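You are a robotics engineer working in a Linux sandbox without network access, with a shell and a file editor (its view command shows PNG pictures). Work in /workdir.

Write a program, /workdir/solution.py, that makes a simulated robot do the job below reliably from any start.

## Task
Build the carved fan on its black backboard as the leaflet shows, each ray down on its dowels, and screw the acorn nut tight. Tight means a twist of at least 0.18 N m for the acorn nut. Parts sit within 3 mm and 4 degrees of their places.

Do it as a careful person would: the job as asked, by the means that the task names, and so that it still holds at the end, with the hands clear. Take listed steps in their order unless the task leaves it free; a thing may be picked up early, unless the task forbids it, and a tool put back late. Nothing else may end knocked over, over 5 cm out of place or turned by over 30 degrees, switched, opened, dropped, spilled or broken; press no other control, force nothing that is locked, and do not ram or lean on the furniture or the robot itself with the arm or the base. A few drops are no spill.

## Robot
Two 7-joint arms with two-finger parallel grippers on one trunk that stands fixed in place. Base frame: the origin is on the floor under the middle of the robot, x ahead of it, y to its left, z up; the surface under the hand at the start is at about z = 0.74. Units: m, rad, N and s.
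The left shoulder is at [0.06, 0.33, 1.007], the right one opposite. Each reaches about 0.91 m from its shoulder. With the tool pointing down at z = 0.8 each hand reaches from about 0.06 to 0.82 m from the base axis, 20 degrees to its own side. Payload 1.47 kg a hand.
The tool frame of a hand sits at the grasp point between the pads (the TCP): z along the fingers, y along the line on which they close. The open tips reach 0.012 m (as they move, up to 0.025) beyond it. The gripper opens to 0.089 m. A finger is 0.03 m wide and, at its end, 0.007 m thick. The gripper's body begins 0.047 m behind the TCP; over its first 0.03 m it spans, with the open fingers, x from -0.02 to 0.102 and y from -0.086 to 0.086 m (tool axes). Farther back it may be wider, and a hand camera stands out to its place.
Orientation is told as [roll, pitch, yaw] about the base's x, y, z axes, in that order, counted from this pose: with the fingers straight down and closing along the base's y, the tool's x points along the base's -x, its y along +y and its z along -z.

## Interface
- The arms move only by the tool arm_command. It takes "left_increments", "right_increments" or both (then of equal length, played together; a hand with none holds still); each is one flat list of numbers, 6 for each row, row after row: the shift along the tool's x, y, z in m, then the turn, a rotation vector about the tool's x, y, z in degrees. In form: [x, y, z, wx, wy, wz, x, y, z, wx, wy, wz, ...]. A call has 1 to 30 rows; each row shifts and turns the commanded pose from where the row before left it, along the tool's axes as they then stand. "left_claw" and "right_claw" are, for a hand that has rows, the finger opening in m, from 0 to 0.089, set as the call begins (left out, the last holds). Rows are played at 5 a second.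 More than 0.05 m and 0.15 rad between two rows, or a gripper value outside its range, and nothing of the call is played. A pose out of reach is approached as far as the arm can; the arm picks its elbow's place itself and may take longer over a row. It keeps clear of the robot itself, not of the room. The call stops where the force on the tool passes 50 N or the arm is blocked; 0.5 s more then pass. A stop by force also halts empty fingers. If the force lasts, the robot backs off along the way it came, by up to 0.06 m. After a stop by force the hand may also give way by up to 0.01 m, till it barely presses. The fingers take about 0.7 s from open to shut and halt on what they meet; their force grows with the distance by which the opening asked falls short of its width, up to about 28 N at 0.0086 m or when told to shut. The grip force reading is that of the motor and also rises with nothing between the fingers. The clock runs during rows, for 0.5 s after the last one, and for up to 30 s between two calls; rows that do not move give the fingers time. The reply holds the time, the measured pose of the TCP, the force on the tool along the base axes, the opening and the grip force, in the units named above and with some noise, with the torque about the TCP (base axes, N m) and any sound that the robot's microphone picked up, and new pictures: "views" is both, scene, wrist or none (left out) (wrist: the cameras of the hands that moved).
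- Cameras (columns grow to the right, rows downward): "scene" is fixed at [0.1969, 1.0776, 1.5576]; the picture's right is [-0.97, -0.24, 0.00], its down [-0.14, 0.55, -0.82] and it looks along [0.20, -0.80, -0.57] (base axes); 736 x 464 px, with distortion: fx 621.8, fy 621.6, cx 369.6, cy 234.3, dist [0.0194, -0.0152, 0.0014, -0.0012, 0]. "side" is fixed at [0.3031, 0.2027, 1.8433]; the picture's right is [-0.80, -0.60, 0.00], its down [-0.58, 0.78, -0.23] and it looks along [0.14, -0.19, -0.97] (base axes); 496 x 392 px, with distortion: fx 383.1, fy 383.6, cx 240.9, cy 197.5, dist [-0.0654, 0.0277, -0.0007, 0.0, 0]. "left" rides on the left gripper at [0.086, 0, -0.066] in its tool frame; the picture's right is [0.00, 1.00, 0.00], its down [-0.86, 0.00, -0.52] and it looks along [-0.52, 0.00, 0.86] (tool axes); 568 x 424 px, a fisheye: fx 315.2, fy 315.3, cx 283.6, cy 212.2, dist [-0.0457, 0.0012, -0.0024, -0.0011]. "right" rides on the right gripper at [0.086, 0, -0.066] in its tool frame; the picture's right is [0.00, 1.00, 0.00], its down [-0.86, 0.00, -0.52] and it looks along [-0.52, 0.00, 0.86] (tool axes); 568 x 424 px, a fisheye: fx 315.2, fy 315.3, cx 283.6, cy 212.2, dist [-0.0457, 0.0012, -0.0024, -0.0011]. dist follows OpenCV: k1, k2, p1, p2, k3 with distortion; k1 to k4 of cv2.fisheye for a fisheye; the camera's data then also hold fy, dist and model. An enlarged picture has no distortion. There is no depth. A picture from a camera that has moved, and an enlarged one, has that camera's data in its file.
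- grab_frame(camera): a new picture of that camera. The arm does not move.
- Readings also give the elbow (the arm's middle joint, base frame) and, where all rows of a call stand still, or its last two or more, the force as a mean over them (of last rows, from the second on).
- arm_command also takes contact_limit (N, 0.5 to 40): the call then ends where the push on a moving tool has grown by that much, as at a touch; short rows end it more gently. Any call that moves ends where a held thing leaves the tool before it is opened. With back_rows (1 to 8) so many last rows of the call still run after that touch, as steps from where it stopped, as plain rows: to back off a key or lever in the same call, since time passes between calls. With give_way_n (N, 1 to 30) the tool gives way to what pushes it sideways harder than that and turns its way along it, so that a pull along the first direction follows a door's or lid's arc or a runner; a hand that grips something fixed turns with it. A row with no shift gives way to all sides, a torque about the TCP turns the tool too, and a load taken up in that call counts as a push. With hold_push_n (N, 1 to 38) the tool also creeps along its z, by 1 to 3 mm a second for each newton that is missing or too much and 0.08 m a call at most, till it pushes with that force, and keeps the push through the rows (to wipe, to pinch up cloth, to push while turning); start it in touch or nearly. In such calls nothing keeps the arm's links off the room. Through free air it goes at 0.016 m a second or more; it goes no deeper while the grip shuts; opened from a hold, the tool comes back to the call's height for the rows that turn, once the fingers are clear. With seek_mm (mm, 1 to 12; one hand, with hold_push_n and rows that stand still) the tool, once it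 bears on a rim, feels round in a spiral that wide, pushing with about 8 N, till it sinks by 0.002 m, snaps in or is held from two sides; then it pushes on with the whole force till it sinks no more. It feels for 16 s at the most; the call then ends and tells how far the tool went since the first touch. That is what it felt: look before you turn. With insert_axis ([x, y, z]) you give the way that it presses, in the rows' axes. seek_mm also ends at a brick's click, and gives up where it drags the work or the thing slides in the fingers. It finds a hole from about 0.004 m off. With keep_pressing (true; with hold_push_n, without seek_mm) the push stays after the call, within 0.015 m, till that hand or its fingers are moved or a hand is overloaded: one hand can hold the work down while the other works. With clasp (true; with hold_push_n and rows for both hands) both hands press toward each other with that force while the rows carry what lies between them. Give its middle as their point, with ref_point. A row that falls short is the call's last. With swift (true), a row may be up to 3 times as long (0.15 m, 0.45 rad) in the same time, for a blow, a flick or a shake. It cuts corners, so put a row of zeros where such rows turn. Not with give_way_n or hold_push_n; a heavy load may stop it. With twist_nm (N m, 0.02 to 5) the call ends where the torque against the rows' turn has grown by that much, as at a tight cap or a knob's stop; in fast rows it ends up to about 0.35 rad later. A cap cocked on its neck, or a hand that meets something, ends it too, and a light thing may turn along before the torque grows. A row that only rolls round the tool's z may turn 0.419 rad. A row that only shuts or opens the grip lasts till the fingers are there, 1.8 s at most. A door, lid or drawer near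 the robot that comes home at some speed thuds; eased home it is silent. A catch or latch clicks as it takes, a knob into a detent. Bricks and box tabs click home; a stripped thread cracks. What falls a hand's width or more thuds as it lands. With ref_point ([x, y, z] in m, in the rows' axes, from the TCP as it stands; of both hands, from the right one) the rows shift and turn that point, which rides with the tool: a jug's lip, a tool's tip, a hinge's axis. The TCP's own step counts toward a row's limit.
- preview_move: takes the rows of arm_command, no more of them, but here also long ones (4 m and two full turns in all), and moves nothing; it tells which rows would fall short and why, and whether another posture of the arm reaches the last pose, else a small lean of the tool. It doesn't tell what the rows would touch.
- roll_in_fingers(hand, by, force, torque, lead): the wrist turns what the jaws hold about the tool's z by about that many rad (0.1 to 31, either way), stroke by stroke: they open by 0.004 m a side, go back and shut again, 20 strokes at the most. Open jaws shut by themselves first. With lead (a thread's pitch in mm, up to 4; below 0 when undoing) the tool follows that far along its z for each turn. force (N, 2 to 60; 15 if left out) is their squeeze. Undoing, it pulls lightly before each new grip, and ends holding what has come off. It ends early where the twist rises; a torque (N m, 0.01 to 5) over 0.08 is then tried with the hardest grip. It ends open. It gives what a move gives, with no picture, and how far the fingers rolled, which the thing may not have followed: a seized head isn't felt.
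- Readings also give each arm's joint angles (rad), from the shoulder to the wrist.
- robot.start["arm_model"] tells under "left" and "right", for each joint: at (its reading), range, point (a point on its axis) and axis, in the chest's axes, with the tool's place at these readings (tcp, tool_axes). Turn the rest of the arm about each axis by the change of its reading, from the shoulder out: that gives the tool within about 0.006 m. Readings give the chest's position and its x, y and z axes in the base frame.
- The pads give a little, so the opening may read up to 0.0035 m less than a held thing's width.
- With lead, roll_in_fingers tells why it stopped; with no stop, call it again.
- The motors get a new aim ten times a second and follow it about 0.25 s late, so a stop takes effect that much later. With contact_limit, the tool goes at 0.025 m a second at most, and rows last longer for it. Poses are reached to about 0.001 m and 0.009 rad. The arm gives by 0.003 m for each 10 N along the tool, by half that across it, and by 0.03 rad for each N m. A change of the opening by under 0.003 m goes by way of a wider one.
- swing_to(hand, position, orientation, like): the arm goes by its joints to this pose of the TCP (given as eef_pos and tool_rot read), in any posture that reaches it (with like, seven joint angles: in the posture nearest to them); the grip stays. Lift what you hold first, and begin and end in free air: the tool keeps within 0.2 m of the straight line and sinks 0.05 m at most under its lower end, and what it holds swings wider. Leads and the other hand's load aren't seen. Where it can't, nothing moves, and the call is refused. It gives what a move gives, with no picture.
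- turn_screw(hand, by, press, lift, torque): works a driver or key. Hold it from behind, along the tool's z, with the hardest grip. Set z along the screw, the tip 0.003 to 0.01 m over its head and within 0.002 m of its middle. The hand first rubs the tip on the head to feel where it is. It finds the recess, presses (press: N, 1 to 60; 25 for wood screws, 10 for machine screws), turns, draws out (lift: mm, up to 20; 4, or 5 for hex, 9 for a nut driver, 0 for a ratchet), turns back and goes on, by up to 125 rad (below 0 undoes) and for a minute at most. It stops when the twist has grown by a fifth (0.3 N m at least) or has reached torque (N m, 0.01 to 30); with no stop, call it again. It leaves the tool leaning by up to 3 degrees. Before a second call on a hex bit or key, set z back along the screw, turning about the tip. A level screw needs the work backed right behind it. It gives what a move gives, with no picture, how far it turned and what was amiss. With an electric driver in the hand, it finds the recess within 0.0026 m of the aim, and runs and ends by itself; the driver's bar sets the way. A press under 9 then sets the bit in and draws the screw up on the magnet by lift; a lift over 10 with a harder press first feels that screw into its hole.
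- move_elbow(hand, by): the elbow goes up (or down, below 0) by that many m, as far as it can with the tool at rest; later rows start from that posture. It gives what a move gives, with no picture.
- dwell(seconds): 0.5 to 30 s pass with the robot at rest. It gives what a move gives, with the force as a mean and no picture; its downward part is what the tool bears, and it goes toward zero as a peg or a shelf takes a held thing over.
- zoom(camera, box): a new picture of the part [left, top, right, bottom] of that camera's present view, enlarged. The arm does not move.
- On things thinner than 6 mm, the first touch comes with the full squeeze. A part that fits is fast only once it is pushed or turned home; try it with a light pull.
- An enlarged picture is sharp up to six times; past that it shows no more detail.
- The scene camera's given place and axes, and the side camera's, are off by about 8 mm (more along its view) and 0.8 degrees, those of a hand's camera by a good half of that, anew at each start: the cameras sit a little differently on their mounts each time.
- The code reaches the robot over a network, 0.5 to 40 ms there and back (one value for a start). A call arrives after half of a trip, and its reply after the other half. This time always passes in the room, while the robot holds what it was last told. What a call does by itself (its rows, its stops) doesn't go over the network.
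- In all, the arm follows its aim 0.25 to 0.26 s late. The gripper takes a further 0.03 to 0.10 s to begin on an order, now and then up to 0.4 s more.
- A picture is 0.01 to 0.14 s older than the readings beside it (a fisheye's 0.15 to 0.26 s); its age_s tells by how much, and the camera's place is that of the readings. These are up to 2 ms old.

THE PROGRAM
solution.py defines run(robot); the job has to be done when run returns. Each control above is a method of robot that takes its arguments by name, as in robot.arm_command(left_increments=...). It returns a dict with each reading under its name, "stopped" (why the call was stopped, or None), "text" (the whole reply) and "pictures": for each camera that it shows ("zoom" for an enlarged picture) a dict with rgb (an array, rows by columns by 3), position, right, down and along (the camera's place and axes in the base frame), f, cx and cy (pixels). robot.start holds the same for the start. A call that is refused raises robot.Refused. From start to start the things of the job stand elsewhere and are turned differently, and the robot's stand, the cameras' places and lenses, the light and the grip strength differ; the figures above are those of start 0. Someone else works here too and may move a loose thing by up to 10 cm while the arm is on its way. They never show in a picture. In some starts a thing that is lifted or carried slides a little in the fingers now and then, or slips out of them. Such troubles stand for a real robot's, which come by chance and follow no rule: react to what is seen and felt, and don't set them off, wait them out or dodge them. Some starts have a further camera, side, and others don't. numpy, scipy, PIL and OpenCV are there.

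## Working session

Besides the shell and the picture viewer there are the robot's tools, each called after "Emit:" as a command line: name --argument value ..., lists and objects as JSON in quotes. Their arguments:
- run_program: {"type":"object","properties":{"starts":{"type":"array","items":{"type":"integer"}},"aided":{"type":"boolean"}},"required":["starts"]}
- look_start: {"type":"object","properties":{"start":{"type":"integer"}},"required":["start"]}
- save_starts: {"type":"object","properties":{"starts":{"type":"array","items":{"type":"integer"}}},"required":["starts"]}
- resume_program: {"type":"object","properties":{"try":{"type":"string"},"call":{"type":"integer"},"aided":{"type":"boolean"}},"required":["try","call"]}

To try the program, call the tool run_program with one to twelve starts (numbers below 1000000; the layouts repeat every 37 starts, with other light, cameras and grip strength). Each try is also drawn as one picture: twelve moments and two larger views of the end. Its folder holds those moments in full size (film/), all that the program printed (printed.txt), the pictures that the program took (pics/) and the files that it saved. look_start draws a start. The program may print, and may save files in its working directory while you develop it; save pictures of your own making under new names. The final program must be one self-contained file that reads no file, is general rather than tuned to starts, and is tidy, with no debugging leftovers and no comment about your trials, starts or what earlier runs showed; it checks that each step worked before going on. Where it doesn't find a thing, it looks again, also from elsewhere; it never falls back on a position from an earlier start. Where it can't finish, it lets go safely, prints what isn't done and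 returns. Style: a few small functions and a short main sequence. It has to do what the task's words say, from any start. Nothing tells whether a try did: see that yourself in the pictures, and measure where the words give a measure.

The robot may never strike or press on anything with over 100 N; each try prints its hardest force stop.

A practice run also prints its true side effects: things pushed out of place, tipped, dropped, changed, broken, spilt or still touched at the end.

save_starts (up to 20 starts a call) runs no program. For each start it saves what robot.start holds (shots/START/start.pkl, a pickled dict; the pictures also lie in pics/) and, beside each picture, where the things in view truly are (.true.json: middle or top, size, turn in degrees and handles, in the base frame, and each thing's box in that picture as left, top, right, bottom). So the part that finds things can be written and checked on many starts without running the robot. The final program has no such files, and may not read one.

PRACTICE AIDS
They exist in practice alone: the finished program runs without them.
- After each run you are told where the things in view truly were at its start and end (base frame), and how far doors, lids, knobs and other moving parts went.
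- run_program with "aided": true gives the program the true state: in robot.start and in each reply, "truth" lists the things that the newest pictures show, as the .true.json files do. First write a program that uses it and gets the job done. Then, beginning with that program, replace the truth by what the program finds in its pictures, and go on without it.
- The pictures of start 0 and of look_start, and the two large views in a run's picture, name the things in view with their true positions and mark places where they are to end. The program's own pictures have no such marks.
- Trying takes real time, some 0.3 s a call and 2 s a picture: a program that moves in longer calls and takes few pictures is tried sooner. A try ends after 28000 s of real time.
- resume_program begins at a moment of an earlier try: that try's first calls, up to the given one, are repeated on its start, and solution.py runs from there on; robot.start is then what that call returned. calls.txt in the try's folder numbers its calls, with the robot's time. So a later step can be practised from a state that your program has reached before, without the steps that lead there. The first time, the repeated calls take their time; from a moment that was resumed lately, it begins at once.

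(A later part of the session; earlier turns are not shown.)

```bash
cd /workdir && cat src/a_geometry.py src/b_vision.py
```

```text
"""Build the carved fan: thirteen rays on their dowels, the hub, then the acorn nut.

The hand cameras find everything by fitting the outlines of the known shapes to their pictures.
Poses are 4 x 4 matrices in metres. The frames of the board, the rays and the hub have their
origin at the fan's pivot, z up from the face that they meet on and x along the (middle) ray.
"""
import itertools
import time
from collections import Counter
from dataclasses import dataclass, replace

import cv2
import numpy as np
from scipy.optimize import linear_sum_assignment
from scipy.spatial.transform import Rotation

MM = 0.001
DEG = np.pi / 180
TABLE = 0.74


class Trouble(Exception):
    """A step that could not be done."""


# ---------------------------------------------------------------- geometry

def shift(x=0.0, y=0.0, z=0.0):
    pose = np.eye(4)
    pose[:3, 3] = x, y, z
    return pose


def turn(x=0.0, y=0.0, z=0.0):
    pose = np.eye(4)
    pose[:3, :3] = cv2.Rodrigues(np.array([x, y, z], float))[0]
    return pose


def inverse(pose):
    return np.linalg.inv(pose)


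def apply(pose, points):
    return np.asarray(points) @ pose[:3, :3].T + pose[:3, 3]


def rotation_vector(pose):
    return Rotation.from_matrix(pose[:3, :3]).as_rotvec()


def heading(vector):
    return np.arctan2(vector[1], vector[0])


def norm(vectors):
    return np.linalg.norm(vectors, axis=-1)


def lifted(pose, height):
    return shift(z=height) @ pose


def nudged(pose, change, centre):
    """The pose, shifted and turned along its own axes about one of its points."""
    return pose @ shift(*(centre + change[:3])) @ turn(*change[3:6]) @ shift(*-centre)


def ring(radius, z, x=0.0, y=0.0, corners=24):
    angle = np.arange(corners) * 2 * np.pi / corners
    return np.c_[x + radius * np.cos(angle), y + radius * np.sin(angle), np.full(corners, z)]


def slab(outline, bottom, top, rounding):
    """The corners of a convex plate with a rounded upper edge; outline(inset) gives its plan."""
    layers = [(0.9, bottom), (0, bottom + 0.9), (0, top - rounding), (0.3 * rounding, top - 0.3 * rounding),
              (rounding, top)]
    return np.vstack([np.insert(outline(inset), 2, z, axis=1) for inset, z in layers])


def half_round(length, half_width, back):
    def outline(inset):
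        angle = np.linspace(-90, 90, 49) * DEG
        arc = np.c_[(length - inset) * np.cos(angle), (half_width - inset) * np.sin(angle)]
        return np.vstack([arc, [[inset - back, half_width - inset], [inset - back, inset - half_width]]])
    return outline


def petal(end, half_width, slope):
    def outline(inset):
        angle = np.linspace(-90, 90, 9) * DEG
        half, root = half_width - inset, 36 + inset
        arc = np.c_[end - half_width + half * np.cos(angle), half * np.sin(angle)]
        side = np.array([[half_width / slope, half], [root, root * slope - inset]])
        return np.vstack([arc, side, side[::-1] * [1, -1]])
    return outline


def peg(x, y, top, length):
    return np.vstack([ring(1.8, top, x, y), ring(3, top - 1.35, x, y), ring(3, top - length, x, y)])


# ---------------------------------------------------------------- the kit (sizes in mm)

@dataclass(eq=False)
class Kind:
    name: str
    solid: np.ndarray            # corners of its convex body
    holes: np.ndarray            # middles of the holes' upper rims
    grips: np.ndarray            # where along x the fingers may take it, the best place first
    width: float                 # between the fingers there
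    level: float = 0.0           # of its underside above the board, once in place

    def __post_init__(self):
        self.solid, self.grips = self.solid * MM, np.array(self.grips) * MM
        self.holes = np.reshape(self.holes, (-1, 3)) * MM
        self.width, self.level = self.width * MM, self.level * MM
        self.centre = (self.solid.min(0) + self.solid.max(0)) / 2
        self.height = self.solid[:, 2].max()


def lower_ray(name, end):
    grips = [x for x in (126, 134, 118, 142, 150) if x < end - 12]
    return Kind(name, slab(petal(end, 14, 0.122), 0, 14, 1.6), [[70, 0, 13.85], [end - 22, 0, 12]], grips, 28)


def upper_ray(name, end):
    grips = [x for x in (117, 124, 110, 132, 140) if x < end - 11]
    return Kind(name, slab(petal(end, 17.1, 0.1494), 0, 14, 1.6), [[64, 0, 13.7], [end / 2 + 26, 0, 12]], grips, 34, 14)


SHORTEST, SHORT = lower_ray("shortest walnut ray", 150), lower_ray("short walnut ray", 164)
LONG, LONGEST = lower_ray("long walnut ray", 178), lower_ray("longest walnut ray", 192)
SHORT_LIME, LONG_LIME = upper_ray("short lime ray", 136), upper_ray("long lime ray", 164)
CHERRY = upper_ray("middle cherry ray", 150)
HUB = Kind("hub", slab(half_round(49, 49, 5), 0, 13, 2),
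           [[6, -23, 13], [6, 23, 13], [20, 0, 13]], [22], 54, 28)
NUT_PROFILE = [(12.75, 0), (13.65, 11.3), (13.75, 18.2), (12.45, 22.4), (9.3, 27.3), (4.8, 30.8), (1, 32.5)]
NUT = Kind("acorn nut", np.vstack([ring(*level) for level in NUT_PROFILE]), [], [0], 27.6, 41)
PLATES = [SHORTEST, SHORT, LONG, LONGEST, SHORT_LIME, CHERRY, LONG_LIME, HUB]
HOLE_RADIUS = 3.5 * MM
STUD, STUD_TOP = 20 * MM, 47.7 * MM
BOARD_THICKNESS = 20 * MM
BOARD_PLATE = slab(half_round(202.7, 157.7, 19.8), -20, 0, 2.5) * MM
BOARD_CENTRE = np.array([80, 0, 0]) * MM
BOSS = slab(half_round(32, 32, 5), 0, 27, 1) * MM


@dataclass(eq=False)
class Slot:
    kind: Kind
    angle: float = 0.0
    filled: bool = False

    def __post_init__(self):
        self.pose = turn(z=self.angle * DEG) @ shift(STUD * (self.kind is NUT), 0, self.kind.level)

    def pegs(self):
        """The dowels that stand in this place, as convex bodies in the board's frame."""
        if self.kind is NUT:
            return [peg(STUD / MM, 0, STUD_TOP / MM, 7) * MM]
        tops = (9, 9) if self.kind is HUB else (9, 11.5)
        return [apply(self.pose, peg(*hole[:2] / MM, top, 7) * MM) for hole, top in zip(self.kind.holes, tops)]


def leaflet():
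    """The places to fill, step by step."""
    def mirrored(*pairs):
        return [Slot(kind, side * angle) for kind, angle in pairs for side in (1, -1)]
    return [mirrored((SHORTEST, 78), (SHORT, 52)),
            mirrored((LONG, 26)) + [Slot(LONGEST)],
            mirrored((SHORT_LIME, 65), (CHERRY, 39), (LONG_LIME, 13)),
            [Slot(HUB)],
            [Slot(NUT)]]


# ---------------------------------------------------------------- pictures

def tip_depth(opening):
    """How far the fingertips reach beyond the tool point."""
    return np.interp(opening, [0.03, 0.045, 0.055, 0.07, 0.089], [0.025, 0.024, 0.022, 0.0187, 0.0125])


def finger_bodies(opening):
    """Convex bodies round the fingers and their links, in the tool's frame."""
    half, tip = opening / 2, tip_depth(opening)
    pad = itertools.product((-0.0155, 0.0155), (half - 0.0003, half + 0.009), (tip + 0.0005, tip - 0.04))
    link = [*itertools.product((-0.016, 0.016), (half + 0.002, half + 0.013), [tip - 0.012]),
            *itertools.product((-0.021, 0.021), (half + 0.002, half + 0.026), [tip - 0.036]),
            *itertools.product((-0.021, 0.021), (0.012, half + 0.042), [-0.047])]
    return [np.array(body) * [1, side, 1] for body in (list(pad), link) for side in (1, -1)]


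class View:
    """A picture of a hand camera, free of distortion."""

    def __init__(self, picture, arm):
        self.arm, self.opening = arm, arm.opening
        self.rgb, self.f = picture["rgb"], picture["f"]
        self.centre = np.array([picture["cx"], picture["cy"] - 0.4])
        self.stated = camera_pose(picture)
        self.tool = self.stated @ inverse(arm.stated_mount)
        self.blind = np.zeros(self.rgb.shape[:2], np.uint8)
        if "dist" in picture:
            self.straighten(picture)
        self.rgb = self.rgb.astype(np.float32)
        for body in finger_bodies(self.opening):
            self.paint(self.blind, apply(inverse(arm.mount), body), 1)
        self.blind[:2], self.blind[-2:], self.blind[:, :2], self.blind[:, -2:] = 1, 1, 1, 1

    def straighten(self, picture):
        lens = np.array([[self.f, 0, picture["cx"]], [0, picture["fy"], picture["cy"]], [0, 0, 1]])
        size = int(2.9 * self.f), int(1.8 * self.f)
        self.centre = np.array(size) / 2
        maps = cv2.fisheye.initUndistortRectifyMap(lens, np.array(picture["dist"]), np.eye(3), self.matrix(),
                                                   size, cv2.CV_32FC1)
        self.blind = cv2.remap(self.blind, *maps, cv2.INTER_NEAREST, borderValue=1)
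        self.blind[np.hypot(maps[0] - picture["cx"], maps[1] - picture["cy"]) > 0.95 * self.f] = 1
        self.rgb = cv2.remap(self.rgb, *maps, cv2.INTER_CUBIC)

    @property
    def pose(self):
        return self.tool @ self.arm.mount

    def matrix(self):
        return np.array([[self.f, 0, self.centre[0]], [0, self.f, self.centre[1]], [0, 0, 1]])

    def pixels(self, seen):
        """Pixels of points that are given in the camera's frame."""
        return seen[..., :2] / np.maximum(seen[..., 2:], 0.01) * self.f + self.centre

    def paint(self, canvas, seen, value):
        hull = cv2.convexHull(np.round(self.pixels(seen)).astype(np.int32))
        cv2.fillConvexPoly(canvas, hull, float(value))

    def plan(self, corner, size, pixel, z):
        """The picture laid onto a level plane: its colours, and where they can be trusted."""
        grid = np.array([[pixel, 0, corner[0]], [0, pixel, corner[1]], [0, 0, z], [0, 0, 1]])
        warp = self.matrix() @ inverse(self.pose)[:3] @ grid
        rgb = cv2.warpPerspective(self.rgb, warp, size, flags=cv2.WARP_INVERSE_MAP | cv2.INTER_LINEAR)
        blind = cv2.warpPerspective(self.blind, warp, size, flags=cv2.WARP_INVERSE_MAP | cv2.INTER_NEAREST,
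                                    borderValue=1)
        columns, rows = np.meshgrid(np.arange(size[0]), np.arange(size[1]))
        ahead = warp[2, 0] * columns + warp[2, 1] * rows + warp[2, 2] > 0.02
        return rgb, (blind == 0) & ahead


def camera_pose(picture):
    pose = shift(*picture["position"])
    pose[:3, :3] = Rotation.from_matrix(np.c_[picture["right"], picture["down"], picture["along"]]).as_matrix()
    return pose


def sample(image, pixels, outside=0):
    """The image's values at a table of pixels."""
    pixels = np.atleast_3d(pixels).astype(np.float32)
    mode = cv2.INTER_LINEAR if image.ndim == 3 else cv2.INTER_NEAREST
    return cv2.remap(image, pixels[..., 0], pixels[..., 1], mode, borderValue=outside)


# ---------------------------------------------------------------- fitting outlines to pictures

@dataclass
class Edge:
    """A closed outline of a model: that of a convex body, or the rim of a hole."""
    corners: np.ndarray
    contrast: int = 0            # 1: lighter inside, -1: darker inside, 0: either
    weight: float = 1.0
    spacing: float = 2 * MM      # of the places where it is sought
    span: float = 1.0            # how far from its place it may be sought
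    hole: bool = False
    cover: float = 0.0           # it is hidden by bodies that stand higher than this
    floor: float = -1.0          # below this height the body goes on and shows no edge


@dataclass
class Fit:
    change: np.ndarray
    outline: float               # share of the visible outlines that the pictures bear out
    holes: float                 # the same for the holes' rims
    count: int                   # places where an edge was found
    pose: np.ndarray = None

    @property
    def merit(self):
        return self.outline + self.holes

    @property
    def good(self):
        return self.outline > 0.5 and self.holes > 0.5 and self.count > 25


def part_edges(kind, pose=np.eye(4), weight=1.0):
    top = apply(pose, kind.solid)[:, 2].max()
    rims = [Edge(apply(pose, ring(HOLE_RADIUS, z, x, y)), -1, weight, 0.9 * MM, 4 * MM, True, top)
            for x, y, z in kind.holes]
    spacing = (1 if kind is NUT else 2) * MM
    return [Edge(apply(pose, kind.solid), 0, weight, spacing, cover=top)] + rims


def board_edges(slots):
    """The board's outline, the dowels that are still bare and the parts that are on it."""
    edges = [Edge(BOARD_PLATE, -1, 0.5, 5 * MM), Edge(BOSS, 1, 0.6, span=3 * MM, cover=BOSS[:, 2].max())]
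    for slot in slots:
        if slot.filled:
            edges += part_edges(slot.kind, slot.pose, 0.4)[:1]
        else:
            on_boss = slot.kind in (HUB, NUT)
            edges += [Edge(body, 1 - on_boss, 1 - 0.4 * on_boss, 1.2 * MM, 3 * MM,
                           cover=body[:, 2].max(), floor=body[:, 2].min() + MM) for body in slot.pegs()]
    return edges


def outline_points(edge, view, to_camera):
    """Model points along an edge's silhouette, and the silhouette's outward normals in the picture."""
    seen = apply(to_camera, edge.corners)
    pixels = view.pixels(seen)
    hull = cv2.convexHull(pixels.astype(np.float32), returnPoints=False).ravel()
    hull = np.r_[hull, hull[0]]
    sides = np.diff(pixels[hull], axis=0)
    lengths = norm(sides) + 1e-9
    ends = np.r_[0, np.cumsum(lengths)]
    step = max(1.5, edge.spacing * view.f / norm(seen.mean(0)), ends[-1] / 400)
    along = np.arange(step / 2, ends[-1], step)
    side = np.searchsorted(ends, along) - 1
    share = (along - ends[side]) / lengths[side]
    near, far = seen[hull[side], 2], seen[hull[side + 1], 2]
    share = (share * near / (share * near + (1 - share) * far))[:, None]
    points = edge.corners[hull[side]] * (1 - share) + edge.corners[hull[side + 1]] * share
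    return points, np.c_[sides[side, 1], -sides[side, 0]] / lengths[side, None]


def visible_points(edges, view, to_camera, span, hidden_by):
    """One row for each place where an edge should show: point, normal, contrast, weight, hole."""
    heights = np.zeros_like(view.blind)
    for edge in sorted((edge for edge in edges if not edge.hole), key=lambda edge: edge.cover):
        view.paint(heights, apply(to_camera, edge.corners), edge.cover / MM)
    for body in hidden_by:
        view.paint(heights, apply(inverse(view.pose), body), 255)
    heights = cv2.dilate(np.maximum(heights, 255 * view.blind), np.ones((5, 5)))
    rows = []
    for edge in edges:
        if edge.span >= span:
            points, normals = outline_points(edge, view, to_camera)
            marks = np.tile([edge.contrast, edge.weight, edge.hole, edge.cover], (len(points), 1))
            rows.append(np.c_[points, normals, marks][points[:, 2] > edge.floor])
    rows = np.vstack(rows)
    seen = apply(to_camera, rows[:, :3])
    shown = sample(heights, view.pixels(seen)[None], 255)[0] <= rows[:, 8] / MM + 1
    return rows[shown & (seen[:, 2] > 0.03), :8]


def nearest_edges(view, pixels, normals, contrast, spans):
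    """How far along each normal the best edge lies (in pixels), and whether there is one."""
    reach = np.ceil(spans.max()) + 2
    offsets = np.arange(-reach, reach + 0.1, 0.5)
    lines = pixels[:, None] + offsets[:, None] * normals[:, None]
    aside = normals[:, None, ::-1] * [0.7, -0.7]
    colours = (sample(view.rgb, lines + aside) + sample(view.rgb, lines - aside)) / 2
    slope, offsets = colours[:, 2:] - colours[:, :-2], offsets[1:-1]
    strength = norm(slope) / np.sqrt(3)
    strength[contrast[:, None] * slope.sum(2) > 0] = 0
    strength[sample(view.blind, lines[:, 1:-1], 1) > 0] = 0
    relative = strength / np.sqrt(colours[:, 1:-1].mean(2) + 10)
    peak = (strength >= np.roll(strength, 1, 1)) & (strength >= np.roll(strength, -1, 1))
    distance = abs(offsets) / spans[:, None]
    merit = np.sqrt(relative) * np.exp(-0.7 * distance ** 2) * peak * (distance <= 1) * (relative > 0.3)
    best, each = merit.argmax(1), np.arange(len(pixels))
    crest = np.clip(strength - 0.6 * strength[each, best, None], 0, None)
    crest *= abs(offsets - offsets[best, None]) < 1.6
    return crest @ offsets / (crest.sum(1) + 1e-9), merit[each, best] > 0


def match_edges(edges, view, to_camera, span, hidden_by):
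    """The visible model points, each with its edge in the picture and the size of a pixel there."""
    rows = visible_points(edges, view, to_camera, span, hidden_by)
    if len(rows) == 0:
        return rows, np.zeros((0, 2)), np.zeros(0), np.zeros(0, bool)
    seen = apply(to_camera, rows[:, :3])
    pixels, pixel = view.pixels(seen), seen[:, 2] / view.f
    offsets, found = nearest_edges(view, pixels, rows[:, 3:5], rows[:, 5], np.maximum(span / pixel, 1.6))
    return rows, pixels + offsets[:, None] * rows[:, 3:5], pixel, found


def fit_edges(edges, views, to_camera, spread, spans, hidden_by=()):
    """The change that lays a model best on the pictures' edges.

    to_camera(change, view) places the model, spread is the likely size of each entry of the
    change and spans (mm) are the ever smaller distances over which edges are sought.
    """
    change, spread = np.zeros(len(spread)), np.asarray(spread, float)
    for span in np.array(spans) * MM:
        matches = [match_edges(edges, view, to_camera(change, view), span, hidden_by) for view in views]
        rows, _, pixel, found = (np.concatenate(column) for column in zip(*matches))

        def misses(trial):
            return np.concatenate([((view.pixels(apply(to_camera(trial, view), row[:, :3])) - goal)
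                                    * row[:, 3:5]).sum(1) * size
                                   for view, (row, goal, size, _) in zip(views, matches)])

        noise = np.maximum(span / 4, 0.4 * pixel)
        slopes = np.array([misses(change + 1e-5 * axis) for axis in np.eye(len(change))])
        slopes = (slopes - misses(change)).T / 1e-5 * spread
        for _ in range(4):
            miss = misses(change)
            weights = found * rows[:, 6] / (noise ** 2 + miss ** 2) / 6
            normal = slopes.T @ (slopes * weights[:, None]) + np.eye(len(change))
            change = change - spread * np.linalg.solve(normal, slopes.T @ (weights * miss) + change / spread)
    hit, hole = found & (abs(misses(change)) < np.maximum(0.5 * MM, pixel)), rows[:, 7] > 0
    shares = [hit[chosen].mean() if chosen.sum() > 8 else default for chosen, default in ((~hole, 0), (hole, 1))]
    return Fit(change, *shares, int(hit.sum()))


def fit_pose(edges, views, pose, centre, spread, spans, hidden_by=()):
    """A model's pose in the room, refined from a guess; spread holds three mm and three degrees."""
    def to_camera(change, view):
        return inverse(view.pose) @ nudged(pose, change, centre)
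    fit = fit_edges(edges, views, to_camera, np.multiply(spread, [MM] * 3 + [DEG] * 3), spans, hidden_by)
    fit.pose = nudged(pose, fit.change, centre)
    return fit


def find_board(views):
    """The rough pose of the dark half-round that shows best in any of the pictures."""
    pixel, half, best = 4 * MM, 36, (0.0, None)
    rim = half_round(0.203, 0.158, 0.02)
    for view in views:
        corner = view.pose[:2, 3] - 0.6
        rgb, seen = view.plan(corner, (300, 300), pixel, TABLE + BOARD_THICKNESS)
        if not seen.any():
            continue
        light = np.log(rgb.mean(2) + 10)
        dark = np.clip((np.percentile(light[seen], 80) - light - 0.65) / 0.3, -1, 1) * seen
        for angle in np.arange(0, 360, 5) * DEG:
            pose = turn(z=angle) @ shift(*-BOARD_CENTRE)
            pattern = np.zeros((2 * half + 21, 2 * half + 21), np.float32)
            for inset, value in ((-0.014, -1), (-0.002, 0), (0.002, 1), (0.012, 0.15)):
                corners = apply(pose, np.insert(rim(inset), 2, 0, axis=1))[:, :2] / pixel + half + 10
                cv2.fillConvexPoly(pattern, np.round(corners).astype(np.int32), value)
            score = cv2.filter2D(dark.astype(np.float32), -1, pattern / abs(pattern).sum(),
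                                 borderType=cv2.BORDER_CONSTANT)
            _, peak, _, place = cv2.minMaxLoc(score)
            if peak > best[0]:
                best = peak, shift(*(corner + np.array(place) * pixel), TABLE + BOARD_THICKNESS) @ pose
    return best
```

```bash
cd /workdir && cat src/b_vision2.py src/c_arm.py
```

```text
@dataclass(eq=False)
class Part:
    kind: Kind
    pose: np.ndarray
    merit: float = 0.0           # how well it was seen

    @property
    def place(self):
        return apply(self.pose, self.kind.centre)

    @property
    def body(self):
        return apply(self.pose, self.kind.solid)


def peaks(image, least, apart):
    """Where an image has local maxima, the highest first."""
    rows, columns = np.nonzero((image > least) & (image == cv2.dilate(image, np.ones((apart, apart)))))
    return np.c_[columns, rows][np.argsort(-image[rows, columns])]


def rim_probes(kind):
    """Places just inside and just outside a part's plan."""
    corners = cv2.convexHull(kind.solid[:, :2].astype(np.float32))[:, 0]
    corners = np.vstack([corners, corners[0]])
    ends = np.r_[0, np.cumsum(norm(np.diff(corners, axis=0)))]
    x, y = (np.interp(np.arange(40) / 40 * ends[-1], ends, column) for column in corners.T)
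    outward = np.c_[np.roll(y, -1) - np.roll(y, 1), np.roll(x, 1) - np.roll(x, -1), 0 * x]
    return np.c_[x, y, 0 * x] + np.multiply.outer([-3 * MM, 7 * MM], outward / norm(outward)[:, None])


def plate_guesses(rgb, seen):
    """Rays and hubs that pairs of holes suggest in a plan of 1 mm a pixel."""
    light = cv2.GaussianBlur(np.log(rgb.mean(2) + 20), None, 1.3)
    around = cv2.erode(light, cv2.circle(np.zeros((11, 11), np.uint8), (5, 5), 5, 1))
    spots = np.insert(peaks(cv2.blur(around - light, (3, 3)) * seen, 0.02, 7)[:80] * MM, 2, 0, axis=1)
    colours, guesses = np.log(cv2.blur(rgb, (3, 3)) + 10), []
    for kind in PLATES:
        (first, second), probes = kind.holes[:2] * [1, 1, 0], rim_probes(kind)
        misfit = abs(norm(spots[:, None] - spots) - norm(second - first))
        for a, b in zip(*np.nonzero(misfit < 0.03 * norm(second - first) + 3.5 * MM)):
            angle = heading(spots[b] - spots[a]) - heading(second - first)
            pose = shift(*(spots[a] + spots[b]) / 2) @ turn(z=angle) @ shift(*-(first + second) / 2)
            inside, outside = sample(colours, apply(pose, probes)[..., :2] / MM)
            wood = np.median(inside, 0)
            merit = (norm(inside - wood) < 0.5).mean() * np.minimum(norm(outside - wood) / 0.2, 1).mean()
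            if merit > 0.35 and wood[0] > wood[2] + 0.05:
                guesses.append(Part(kind, pose, merit - 20 * misfit[a, b]))
    return sorted(guesses, key=lambda part: -part.merit)[:50]


def nut_guesses(rgb, seen):
    """Nuts that round red spots suggest in such a plan."""
    red = cv2.GaussianBlur(np.log((rgb[..., 0] + 5) / (rgb[..., 1] + 5)), None, 2.0)
    inside = cv2.erode(red, cv2.getStructuringElement(cv2.MORPH_ELLIPSE, (15, 15)))
    ring_kernel = cv2.circle(np.zeros((53, 53), np.float32), (26, 26), 25, 1)
    contrast = cv2.blur(inside, (7, 7)) - cv2.filter2D(red, -1, ring_kernel / ring_kernel.sum())
    return [Part(NUT, shift(*spot * MM)) for spot in peaks(contrast * seen, 0.15, 21)[:8]]


def fit_part(part, views, spread=(6, 6, 5, 10, 6, 8), spans=(6, 4, 2.5, 1.5, 1, 0.6)):
    return fit_pose(part_edges(part.kind), views, part.pose, part.kind.centre, spread, spans)


def postures(part):
    """The ways in which a part may rest: flat, tipped by an edge under it or, for the nut, on its side."""
    if part.kind is NUT:
        lying = [turn(z=angle * DEG) @ turn(y=85 * DEG) for angle in range(0, 360, 45)]
        return [Part(NUT, shift(*part.place) @ way @ shift(*-NUT.centre)) for way in [np.eye(4)] + lying]
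    tips = [np.r_[0, 0, 0, roll * DEG, 0, 0] for roll in (0, 22, -22)]
    return [Part(part.kind, nudged(part.pose, tip, part.kind.holes[0])) for tip in tips]


def best_posture(part, views, enough=2.0, **options):
    """The fit of that posture which the pictures bear out best."""
    fits = []
    for posture in postures(part):
        fits.append(fit_part(posture, views, **options))
        if not 0.9 < fits[0].merit < enough:
            break
    return max(fits, key=lambda fit: fit.merit)


def overlap(first, second):
    plans = [cv2.convexHull((part.body[:, :2] / MM).astype(np.float32)) for part in (first, second)]
    return cv2.intersectConvexConvex(*plans)[0] > 0.3 * min(map(cv2.contourArea, plans))


def distinct(parts):
    """The parts, without those that lie where a likelier one does."""
    kept = []
    for part in sorted(parts, key=lambda part: 0.5 * (part.kind is NUT) - part.merit):
        if not any(overlap(part, other) for other in kept):
            kept.append(part)
    return kept


def find_parts(view, middle, kinds, expected, heights):
    """The parts of some kinds that a picture shows round a point, at about some heights over the table."""
    corner, guesses, found = middle[:2] - 0.25, list(expected), []
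    for height in heights:
        rgb, seen = view.plan(corner, (500, 500), MM, TABLE + height + 0.014)
        guesses += [Part(guess.kind, shift(*corner, TABLE + height) @ guess.pose)
                    for guess in plate_guesses(rgb, seen) + nut_guesses(rgb, seen) if guess.kind in kinds]
    for guess in guesses:
        if not any(other.merit > 1.85 and overlap(guess, other) for other in found):
            fit = best_posture(guess, [view], 1.85, spans=(6, 4, 2.5, 1.5, 1))
            if fit.good and fit.merit > (1.85 if guess.kind is NUT else 1.4):
                found.append(Part(guess.kind, fit.pose, fit.merit))
    return distinct(found)


# ---------------------------------------------------------------- the arms

FINGERS_DOWN = turn(y=np.pi)
WRIST_REACH = 0.636              # from the shoulder to the wrist, with the elbow still a little bent
CARRY_HEIGHT = TABLE + 0.12
OPEN = 0.089
SETTLING = 0.4                   # seconds till a picture shows the arm at rest


class Arm:
    """One arm with its gripper and camera. It keeps track of the pose that it was last told."""

    def __init__(self, robot, side):
        self.robot, self.side, self.reading = robot, side, robot.start
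        self.outward = 1 if side == "left" else -1
        chest = np.eye(4)
        chest[:3, :3], chest[:3, 3] = np.transpose(robot.start["chest axes"]), robot.start["chest position"]
        self.shoulder = apply(chest, robot.start["arm_model"][side]["point"][1])
        self.aim = self.pose
        self.load = None             # the part in the fingers, with its pose in the tool's frame
        self.lens = robot.start["pictures"][side]
        self.mount = self.stated_mount = inverse(self.pose) @ camera_pose(self.lens)

    @property
    def pose(self):
        pose = shift(*self.reading[f"{self.side}_eef_pos"])
        pose[:3, :3] = Rotation.from_euler("xyz", self.reading[f"{self.side}_tool_rot"]).as_matrix()
        return pose @ FINGERS_DOWN

    @property
    def opening(self):
        return self.reading[f"{self.side}_width"]

    @property
    def joints(self):
        return self.reading[f"{self.side}_joint angles"]

    @property
    def holding(self):
        return self.load is not None and abs(self.opening - self.load.kind.width) < 4 * MM

    def load_bodies(self):
        return [apply(self.pose, self.load.body)] if self.load else []

    def posed(self, point, lean, swivel):
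        """A tool pose. It leans (outward, leftward) and swivels as seen from the shoulder;
        at a swivel of pi the camera is on the far side, at 0 the last joint meets its stop."""
        bearing = turn(z=heading(point - self.shoulder))
        return shift(*point) @ bearing @ turn(lean[1], -lean[0], 0) @ turn(z=swivel) @ FINGERS_DOWN

    def stance(self, pose):
        """The lean and the swivel of a tool pose."""
        local = turn(z=-heading(pose[:3, 3] - self.shoulder)) @ pose
        lean = local[:2, 2] / np.sinc(np.arccos(np.clip(-local[2, 2], -1, 1)) / np.pi)
        upright = turn(-lean[1], lean[0], 0) @ local
        return lean, heading(-upright[:2, 0]) % (2 * np.pi)

    def strain(self, poses):
        """A cost for each tool pose, which grows toward the arm's limits and is infinite beyond them."""
        ahead, along, reach = poses[..., :3, 0], poses[..., :3, 2], poses[..., :3, 3] - self.shoulder
        flange = reach - 0.247 * along
        stretch = np.hypot((flange * along).sum(-1), norm(np.cross(flange, along)) - 0.076)
        facing = ahead[..., :2] + along[..., :2] * ahead[..., 2:] / (1.0001 - along[..., 2:])
        distance = norm(reach[..., :2])
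        twist = np.arccos(np.clip((facing * reach[..., :2]).sum(-1) / distance, -1, 1)) / DEG
        cost = np.maximum(stretch - 0.61, 0) * 40 + np.maximum(twist - 100, 0) / 40
        return np.where((stretch < WRIST_REACH) & (twist < 145) & (distance > 0.22), cost, np.inf)

    def column_strain(self, poses):
        """The same for tool poses that are reached from above."""
        return np.maximum(self.strain(poses), self.strain(lifted(poses, 0.08)))

    def play(self, path, opening=None, **options):
        """Run through tool poses, one a row. Tells why the call stopped, if it did."""
        for first in range(0, len(path), 30):
            poses = [self.aim] + path[first:first + 30]
            steps = [inverse(a) @ b for a, b in zip(poses, poses[1:])]
            rows = np.concatenate([np.r_[step[:3, 3], rotation_vector(step) / DEG] for step in steps])
            options[f"{self.side}_increments"] = rows.tolist()
            if opening is not None:
                options[f"{self.side}_claw"] = float(opening)
            self.reading = self.robot.arm_command(**options)
            self.aim = self.pose if self.reading["stopped"] else poses[-1]
            if self.reading["stopped"]:
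                return self.reading["stopped"]
        return None

    def glide(self, goals, step, **options):
        """Go in straight lines from where the tool really is, by so many metres a row."""
        self.aim = self.pose
        ends = [self.aim, *goals]
        return self.play([pose for a, b in zip(ends, ends[1:]) for pose in line(a, b, step, b is goals[-1])], **options)

    def rise(self):
        self.play(line(self.aim, raised(self.aim), 0.02) if self.aim[2, 3] < CARRY_HEIGHT - MM else [])

    def travel(self, goal, **options):
        """Go up, across and down, turning the hand the way round that its last joint allows."""
        lean, swivel = self.stance(self.aim)
        joint = np.pi + self.outward * self.joints[6]
        swivel += 2 * np.pi * np.round((joint - swivel) / (2 * np.pi))
        first = np.r_[raised(self.aim)[:3, 3], lean, swivel]
        last = np.r_[raised(goal)[:3, 3], *self.stance(goal)]

        def at(share):
            state = first + share * (last - first)
            return self.posed(state[:3], state[3:5], state[5])

        probes = [at(share) for share in np.linspace(0, 1, 21)]
        rows = 20 * max(norm(rotation_vector(inverse(a) @ b)) for a, b in zip(probes, probes[1:])) / 0.14
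        rows = max(rows, norm(last[:3] - first[:3]) / 0.045)
        path = line(self.aim, at(0), 0.02) + [at(share) for share in shares(rows, True)]
        stopped = self.play(path + line(at(1), goal, 0.015, True), **options)
        if not stopped and gap(self.pose, goal) > 8 * MM:
            log("short of", self.side, goal[:3, 3], self.pose[:3, 3], gap(self.pose, goal), self.joints)  #D
            self.aim = self.pose
            return "the arm fell short"
        return stopped

    def squeeze(self, opening):
        self.play([self.aim], opening)

    def look(self):
        time.sleep(SETTLING)
        return View(self.robot.grab_frame(camera=self.side)["pictures"][self.side], self)

    def zoom(self, points):
        """An enlarged picture round some points of the room."""
        seen = apply(inverse(self.pose @ self.mount), points)
        off_axis = np.arctan2(norm(seen[:, :2]), seen[:, 2])
        pixels = seen[:, :2] * (self.lens["f"] * off_axis / (norm(seen[:, :2]) + 1e-9))[:, None]
        limit = np.array(self.lens["rgb"].shape[1::-1]) * [0.36, 0.45]
        low, high = np.clip(pixels.min(0) - 12, -limit, limit - 60), np.clip(pixels.max(0) + 12, 60 - limit, limit)
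        box = np.r_[low, high] + [self.lens["cx"], self.lens["cy"]] * 2
        time.sleep(SETTLING)
        return View(self.robot.zoom(camera=self.side, box=box.round().tolist())["pictures"]["zoom"], self)

    def viewpoint(self, target, distance, swivel=np.pi, slant=0.0):
        """The easiest tool pose from which the camera sees a point clear of the fingers,
        at about this swivel and this slant from straight above; None if there is none."""
        sight = self.mount[:3, :3] @ [0, -np.sin(12 * DEG), np.cos(12 * DEG)]
        options = []
        for change, outward, aside in itertools.product((0, -30, 30, -60, 60), range(-20, 51, 10), (-15, 0, 15)):
            pose = self.posed(target, np.array([outward, aside]) * DEG, swivel + change * DEG)
            pose = pose @ shift(*-(self.mount[:3, 3] + distance * sight))
            seen_at = np.arccos(-pose[2, :3] @ sight)
            if pose[2, 3] > CARRY_HEIGHT - 0.01:
                cost = abs(seen_at - slant) / DEG / 10 + abs(change) / 30 + np.hypot(outward, aside) / 60
                options.append((cost + self.strain(pose), pose))
        cost, pose = min(options, key=lambda option: option[0], default=(np.inf, None))
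        return pose if cost < np.inf else None

    def park(self):
        """Wait on the arm's own side, well above the work."""
        point = self.shoulder + [0.31, 0.13 * self.outward, 0.0]
        if norm(self.aim[:3, 3] - point) > 0.02:
            self.travel(self.posed(point, (0, 0), np.clip(self.stance(self.aim)[1], 120 * DEG, 240 * DEG)))

    def unwind(self):
        """Swing back to the plain posture if the elbow has wandered toward the joints' stops."""
        if abs(self.joints[2]) > 0.75 and not self.load:
            self.park()
            like = [-self.outward * heading(self.pose[:3, 3] - self.shoulder), self.joints[1], 0, self.joints[3],
                    0, self.joints[5], self.outward * (self.stance(self.pose)[1] - np.pi)]
            self.reading = self.robot.swing_to(hand=self.side, position=self.reading[f"{self.side}_eef_pos"],
                                               orientation=self.reading[f"{self.side}_tool_rot"], like=np.array(like).tolist())
            self.aim = self.pose


def shares(rows, ease):
    """How much of a way is done after each row; eased, the last rows grow short."""
    rows = max(1, int(np.ceil(rows)))
    return [row / rows for row in range(1, rows)] + [1 - rest / rows for rest in (0.4, 0.1) if ease] + [1.0]


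def line(first, last, step, ease=False):
    """The poses on the straight way between two, at most so many metres apart."""
    way, rotation = last[:3, 3] - first[:3, 3], rotation_vector(inverse(first) @ last)
    rows = max(norm(way) / step, norm(rotation) / min(0.14, 10 * step))
    return [shift(*way * share) @ first @ turn(*rotation * share) for share in shares(rows, ease) if rows > 1e-3]


def raised(pose):
    return lifted(pose, max(CARRY_HEIGHT - pose[2, 3], 0))


def gap(first, last):
    """How far two poses are apart; a turn counts as the way that it makes at 5 cm."""
    return norm(first[:3, 3] - last[:3, 3]) + 0.05 * norm(rotation_vector(inverse(first) @ last))
```

```bash
cd /workdir && cat src/d_bench.py src/e_plan.py
```

```text
# ---------------------------------------------------------------- finding things

MAP_CORNER, MAP_SIZE, MAP_PIXEL = np.array([-0.1, -1.1]), (600, 1100), 2 * MM


class Bench:
    """What is known of the work: the board, its places and the parts that still lie about."""

    def __init__(self, robot):
        self.arms = [Arm(robot, side) for side in ("left", "right")]
        self.steps = leaflet()
        self.slots = [slot for step in self.steps for slot in step]
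        self.ready = []              # the arms whose cameras are calibrated
        self.board, self.parts = None, []
        self.plain = np.zeros(MAP_SIZE[::-1], np.uint8)      # where the pictures show a bare surface
        self.seen_on_table = []
        self.last_seen = None        # the place of the part in work

    @property
    def middle(self):
        return apply(self.board, BOARD_CENTRE)

    def board_bodies(self):
        bodies = [BOARD_PLATE, BOSS]
        for slot in self.slots:
            bodies += [apply(slot.pose, slot.kind.solid)] if slot.filled else slot.pegs()
        return [apply(self.board, body) for body in bodies]

    def bodies(self, but):
        return self.board_bodies() + [part.body for part in self.parts if part is not but]

    def use(self, arm):
        for other in self.arms:
            if other is not arm:
                other.park()

    def nearest_arm(self, point):
        return min(self.ready or self.arms, key=lambda arm: norm(arm.shoulder - point))

    def watch(self, arm, point, distance, swivel=np.pi, slant=0.0):
        """Bring an arm's camera to bear on a point. Tells whether it can."""
        pose = arm.viewpoint(point, distance, swivel, slant)
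        if pose is not None:
            self.use(arm)
            arm.rise()
            arm.unwind()
            arm.travel(pose, opening=None if arm.load else OPEN)
        return pose is not None

    def overviews(self, points, swivel=np.pi):
        """Wide pictures of some points of the table, one after the other."""
        for point in points:
            arm = self.nearest_arm(point)
            if self.watch(arm, point, 0.3, swivel):
                yield point, arm.look()

    def locate_board(self):
        """Find the board roughly: in the first pictures, else from elsewhere."""
        points = [apply(turn(z=angle * DEG), [0.62, 0, TABLE]) for angle in (0, 30, -30, 60, -60)]
        first = [View(arm.lens, arm) for arm in self.arms]
        for views in itertools.chain([first], ([view] for _, view in self.overviews(points))):
            score, pose = find_board(views)
            if score > 0.45:
                self.board = pose
                return
        raise Trouble("the backboard was not found")

    def calibrate(self, arm):
        """Learn from pictures of the board how the camera really sits on the hand."""
        views = []
        for swivel, slant, aside in ((110, 25, 0), (180, 5, 0.09), (180, 40, 0), (180, 5, -0.09), (250, 25, 0)):
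            point = self.middle + apply(turn(z=heading(self.middle - arm.shoulder)), [0, aside, 0])
            if self.watch(arm, point, 0.21, swivel * DEG, slant * DEG):
                views.append(arm.zoom(apply(self.board, BOARD_PLATE)))
        if len(views) < 3:
            return False
        rough = self.board

        def placed(change):
            return nudged(rough, np.r_[change[6:9], 0, 0, change[9]], BOARD_CENTRE)

        def to_camera(change, view):
            return inverse(view.tool @ nudged(arm.stated_mount, change, np.zeros(3))) @ placed(change)

        fit = fit_edges(board_edges(self.slots), views, to_camera, [0.005] * 3 + [0.008] * 3 + [0.02, 0.02, 0.003, 0.1],
                        (30, 20, 12, 8, 5, 3, 3, 2, 1, 0.6))
        log("calibrated", arm.side, len(views), fit.change * 1000, fit.outline, fit.count)  #D
        if fit.good:
            arm.mount, self.board = nudged(arm.stated_mount, fit.change, np.zeros(3)), placed(fit.change)
        return fit.good

    def fit_board(self, view, hidden_by, guess=None, wide=False):
        """The board's pose from one picture. If the fit is good, its place on the table is kept."""
        spread, spans = (4, 4, 1, 0.2, 0.2, 2), (6, 4, 3, 2, 1, 0.6)
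        if wide:
            spread, spans = (20, 20, 1, 0.2, 0.2, 6), (20, 12, 8, 5, 3, 3, 2, 1, 0.6)
        fit = fit_pose(board_edges(self.slots), [view], self.board if guess is None else guess, BOARD_CENTRE,
                       spread, spans, hidden_by)
        if fit.good:
            self.board = shift(*fit.pose[:2, 3], self.board[2, 3]) @ turn(z=heading(fit.pose[:2, 0]))
        return fit

    def follow_board(self, arm):
        """Find the board anew from farther off, in case that it has moved."""
        for swivel, aside in ((180, 0), (140, 0.1), (220, -0.1)):
            if self.watch(arm, self.middle + [0, aside, 0], 0.28, swivel * DEG):
                view = arm.zoom(ring(0.22, *self.middle[[2, 0, 1]]))
                for guess in (self.board, find_board([view])[1]):
                    fit = self.fit_board(view, arm.load_bodies(), guess, wide=True)
                    log("  follow board %.2f %d" % (fit.outline, fit.count), fit.change * ([1000] * 3 + [1 / DEG] * 3))  #D
                    if fit.good:
                        return
        raise Trouble("the backboard was lost from sight")

    def note(self, view, middle, heights=(0.006,)):
        """Bring the list of loose parts up to date from a picture of the table round a point."""
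        watched = [part for part in self.parts if norm(part.place[:2] - middle[:2]) < 0.02]
        near = [part for part in self.parts if norm(part.place[:2] - middle[:2]) < 0.1]
        placed = [Part(slot.kind, self.board @ slot.pose) for slot in self.slots if slot.filled]
        found = find_parts(view, middle, [slot.kind for slot in self.slots if not slot.filled], near, heights)
        found = [part for part in found
                 if not any(overlap(part, other) and norm(part.place - other.place) < 0.015 for other in placed)]
        self.parts = distinct(found + [part for part in self.parts if part not in watched])
        self.seen_on_table += [part.body for part in found if part.merit > 1.8]
        rgb, seen = view.plan(MAP_CORNER, MAP_SIZE, MAP_PIXEL, TABLE)
        colours = cv2.GaussianBlur(np.log(rgb + 20), None, 1.0)
        disc = cv2.circle(np.zeros_like(self.plain), np.int32((middle[:2] - MAP_CORNER) / MAP_PIXEL), 120, 1, -1)
        seen = cv2.erode(seen & disc, np.ones((7, 7))) > 0
        self.plain[seen] = (cv2.morphologyEx(colours, cv2.MORPH_GRADIENT, np.ones((3, 3))).max(2) < 0.13)[seen]

    def missing(self):
        """The kinds of which fewer parts are known than are still needed."""
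        needed = Counter(slot.kind for slot in self.slots if not slot.filled)
        return list(needed - Counter(part.kind for part in self.parts))

    def lookouts(self, depths, sides):
        frame = shift(*self.middle[:2], TABLE) @ turn(z=heading(self.middle))
        return [apply(frame, [depth, side, 0]) for side in sides for depth in depths]

    def survey(self):
        """Find the board, calibrate each camera on it and look over the table on that arm's side."""
        self.locate_board()
        for arm in sorted(self.arms, key=lambda arm: norm(arm.shoulder - self.middle)):
            if norm(arm.shoulder - self.middle) < 0.9 and self.calibrate(arm):
                self.ready.append(arm)
        if not self.ready:
            raise Trouble("the backboard could not be made out closely")
        self.seen_on_table.append(apply(self.board, BOARD_PLATE))
        self.last_seen = self.middle
        side = self.ready[-1].outward
        points = self.lookouts((0.1, -0.1), [side * 0.45, side * 0.22])
        points += self.lookouts([-0.12], [0]) + self.lookouts((-0.1, 0.1), [-side * 0.22, -side * 0.45])
        for point, view in self.overviews(points):
            self.note(view, point)

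    def search(self, kind, near):
        """Look for a part of some kind, first near a point and then farther off and from other sides."""
        points = [np.r_[near[:2], TABLE]] + self.lookouts((-0.25, -0.08, 0.09, 0.24), np.arange(-3, 4) * 0.21)
        points.sort(key=lambda point: norm(point - near))
        for swivel in (180, 120, 240):
            for point, view in self.overviews(points, swivel * DEG):
                self.note(view, point, (0.006, 0.028, 0.048) if norm(point - self.middle) < 0.3 else (0.006,))
                log("  search", kind.name, point, [(p.kind.name, p.place * 1000, round(p.merit, 2)) for p in self.parts if p.kind is kind])  #D
                if any(part.kind is kind for part in self.parts):
                    return
        raise Trouble(f"no {kind.name} was found")


# ---------------------------------------------------------------- choosing how to take a part

RELEASE = 6 * MM                 # by which the fingers open to let go
REGRIP_COST = 2.5


@dataclass
class Move:
    cost: float
    arm: Arm
    pick: np.ndarray             # the tool's pose as the fingers shut
    opening: float               # of the fingers on the way there
    held: np.ndarray             # the part's pose in the tool's frame after that
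    drop: np.ndarray = None      # the tool's pose for putting it down, where it needs a new grip


def grips(kind):
    """Ways to hold a part: their costs, the places gripped, and the tool's poses seen from there."""
    nut, options = kind is NUT, []
    for x, flip, pitch in itertools.product(kind.grips, (0, 180)[:2 - nut],
                                            range(-20, 51, 10) if nut else range(-15, 36, 5)):
        place = shift(x, 0, kind.height / 2) @ turn(z=(flip + 90 * (kind is HUB)) * DEG)
        corner = np.sign(pitch) * 15 * MM
        tool = (shift(corner * (abs(pitch) / 45 - 1), 0, (2 + 3 * nut) * MM - kind.height / 2) @ turn(x=np.pi)
                @ turn(y=pitch * DEG) @ shift(corner, 0, -tip_depth(kind.width)))
        cost = abs(x - kind.grips[0]) / 0.06 + abs(pitch) / 50 + (pitch < 0) * 0.2 + flip / 600 * (kind is not HUB)
        options.append((cost, place, tool))
    return [np.array(column) for column in zip(*options)]


def liberties(kind):
    """Ways to come at a part askew, for the fingers to put right: cost, turn, opening and lost depth."""
    if kind is NUT:
        return [(abs(tip) / 20, turn(z=spin * DEG) @ turn(y=tip * DEG), kind.width + 0.014, 0)
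                for spin in range(0, 360, 30) for tip in (0, 20, -20)]
    options = []
    for room, roll, yaw in itertools.product((6, 3), (0, 6, -6, 12, -12), (0, 15, -15, 30, -30)):
        opening = kind.width / np.cos(yaw * DEG) + (30 * np.tan(abs(yaw) * DEG) + 2 * room) * MM
        cost = (6 - room) / 6 + abs(roll) / 12 + abs(yaw) / 15
        if opening < OPEN:
            options.append((cost, turn(z=yaw * DEG) @ turn(x=roll * DEG), opening, kind.width / 2 * abs(roll) * DEG))
    return options


def relief(bodies, corner, size, pixel, floor):
    """A map of the heights of some bodies."""
    heights = np.full(size[::-1], floor, np.float32)
    for body in sorted(bodies, key=lambda body: body[:, 2].max()):
        plan = np.round((body[:, :2] - corner) / pixel).astype(np.int32)
        cv2.fillConvexPoly(heights, cv2.convexHull(plan), max(floor, body[:, 2].max()))
    return heights


def intrusion(bodies, floor, middle):
    """A function that tells how deep the hand reaches into some bodies at each of some tool poses."""
    corner = middle[:2] - 0.25
    heights = cv2.dilate(relief(bodies, corner, (500, 500), MM, floor), np.ones((3, 3)))

    def depth(poses, opening):
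        fingers = [(x, side * (opening / 2 + out), tip_depth(opening) - back) for x, side, out, back in
                   itertools.product(np.linspace(-0.015, 0.015, 7), (1, -1), (0, 0.0035, 0.007), (0, 0.008, 0.016, 0.024))]
        hand = np.array(fingers + list(itertools.product((-0.025, 0.06, 0.105), (-0.03, 0, 0.03), [-0.042])))
        points = hand @ poses[:, :3, :3].transpose(0, 2, 1) + poses[:, None, :3, 3]
        return (sample(heights, (points[..., :2] - corner) / MM, floor) - points[..., 2]).max(1)
    return depth


def pick_options(bench, part, arm):
    """For each grip, the best way for an arm to take a part as it lies."""
    costs, places, tools = grips(part.kind)
    depth = intrusion(bench.bodies(part), max(TABLE, part.body[:, 2].min()), part.place)
    moves = [Move(np.inf, arm, None, 0, inverse(grip)) for grip in places @ tools]
    for extra, skew, opening, lost in liberties(part.kind):
        picks = part.pose @ places @ skew @ tools
        rise = np.maximum(depth(picks, opening) + 0.5 * MM, 0)
        picks[:, 2, 3] += rise
        total = costs + extra + rise / 0.003 + arm.column_strain(picks)
        for move, cost, pick in zip(moves, np.where(rise + lost < 8.5 * MM, total, np.inf), picks):
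            if cost < move.cost:
                move.cost, move.pick, move.opening = cost, pick, opening
    return moves


def fouling(bench, seats, width):
    """How deep the fingers reach into what is on the board, shut and letting go, at each of some tool poses."""
    depth = intrusion(bench.board_bodies(), TABLE, bench.middle)
    return np.maximum(depth(seats, width), depth(seats, width + RELEASE))


def seat_costs(bench, slot, arm):
    """For each grip, what it costs an arm to set a part into its place."""
    _, places, tools = grips(slot.kind)
    goal = bench.board @ slot.pose
    if slot.kind is NUT:
        upright = tools[:, 2, 2] < -0.999
        return np.where(upright, arm.strain(arm.posed(goal[:3, 3], (0, 0), np.pi)), np.inf)
    seats = goal @ places @ tools
    return np.where(fouling(bench, seats, slot.kind.width) > 0, np.inf, arm.column_strain(seats))


def suits(bench, arm, seat):
    """Whether the part can go down to its place as it now sits in the fingers."""
    log("   fouling %.1f strain %.2f" % (1000 * fouling(bench, seat[None], arm.opening)[0], arm.strain(seat)))  #D
    return fouling(bench, seat[None], arm.opening)[0] < 2 * MM


def resting_pose(bench, arm):
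    """The tool's pose that lays the held part flat on a free spot near by."""
    drops = free_spots(bench, arm.load) @ inverse(arm.load.pose)
    costs = arm.column_strain(drops) + norm(drops[:, :3, 3] - arm.pose[:3, 3])
    if not np.isfinite(costs).any():
        raise Trouble(f"there is no room to put the {arm.load.kind.name} down")
    return drops[costs.argmin()]


def free_spots(bench, part):
    """Poses on the table in which a part would lie flat with room for the fingers."""
    taken = relief(bench.bodies(part), MAP_CORNER, MAP_SIZE, MAP_PIXEL, 0) > 0
    room = cv2.distanceTransform(np.uint8(~taken), cv2.DIST_L2, 3) * MAP_PIXEL
    table = relief([np.vstack(bench.seen_on_table)], MAP_CORNER, MAP_SIZE, MAP_PIXEL, 0) > 0
    plain = cv2.erode(bench.plain, np.ones((5, 5)))
    fitting = np.uint8((room > 0.022) & table & (plain > 0))
    places = np.argwhere(fitting[::8, ::8].T) * 8 * MAP_PIXEL + MAP_CORNER
    probes, spots = rim_probes(part.kind)[0], []
    for angle in range(0, 360, 30):
        pose = shift(z=TABLE) @ turn(z=angle * DEG) @ shift(*-part.kind.centre[:2])
        if len(places):
            fits = sample(fitting, (places[:, None] + apply(pose, probes)[:, :2] - MAP_CORNER) / MAP_PIXEL).all(1)
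            spots += [shift(*place) @ pose for place in places[fits]]
    return np.reshape(spots, (-1, 4, 4))


def plan_move(bench, part, slot, arms):
    """How one of some arms takes a part: for its place or, where no grip suits both ends, for a free spot."""
    seats = {arm: seat_costs(bench, slot, arm) for arm in bench.ready}
    picks = {arm: pick_options(bench, part, arm) for arm in arms}
    moves = [replace(move, cost=move.cost + seat) for arm in arms for move, seat in zip(picks[arm], seats[arm])
             if part.kind is not NUT or np.isfinite(move.cost) and move.pick[2, 2] < -0.999 and part.pose[2, 2] > 0.99]
    if min((move.cost for move in moves), default=np.inf) > REGRIP_COST:
        costs, places, tools = grips(part.kind)
        spots = free_spots(bench, part)
        drops = spots[:, None] @ places @ tools
        strains = {arm: arm.column_strain(drops) for arm in bench.ready}
        onward = np.min([(strains[arm] + costs + seats[arm]).min(1) for arm in bench.ready], axis=0)
        onward += REGRIP_COST + norm(spots[:, :3, 3] - bench.middle)
        for arm in arms if len(spots) else []:
            for move, drop, total in zip(picks[arm], drops.swapaxes(0, 1), strains[arm].T + onward):
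                moves.append(replace(move, cost=move.cost + total.min(), drop=drop[total.argmin()]))
    best = min(moves, key=lambda move: move.cost, default=None)
    return best if best and np.isfinite(best.cost) else None
```

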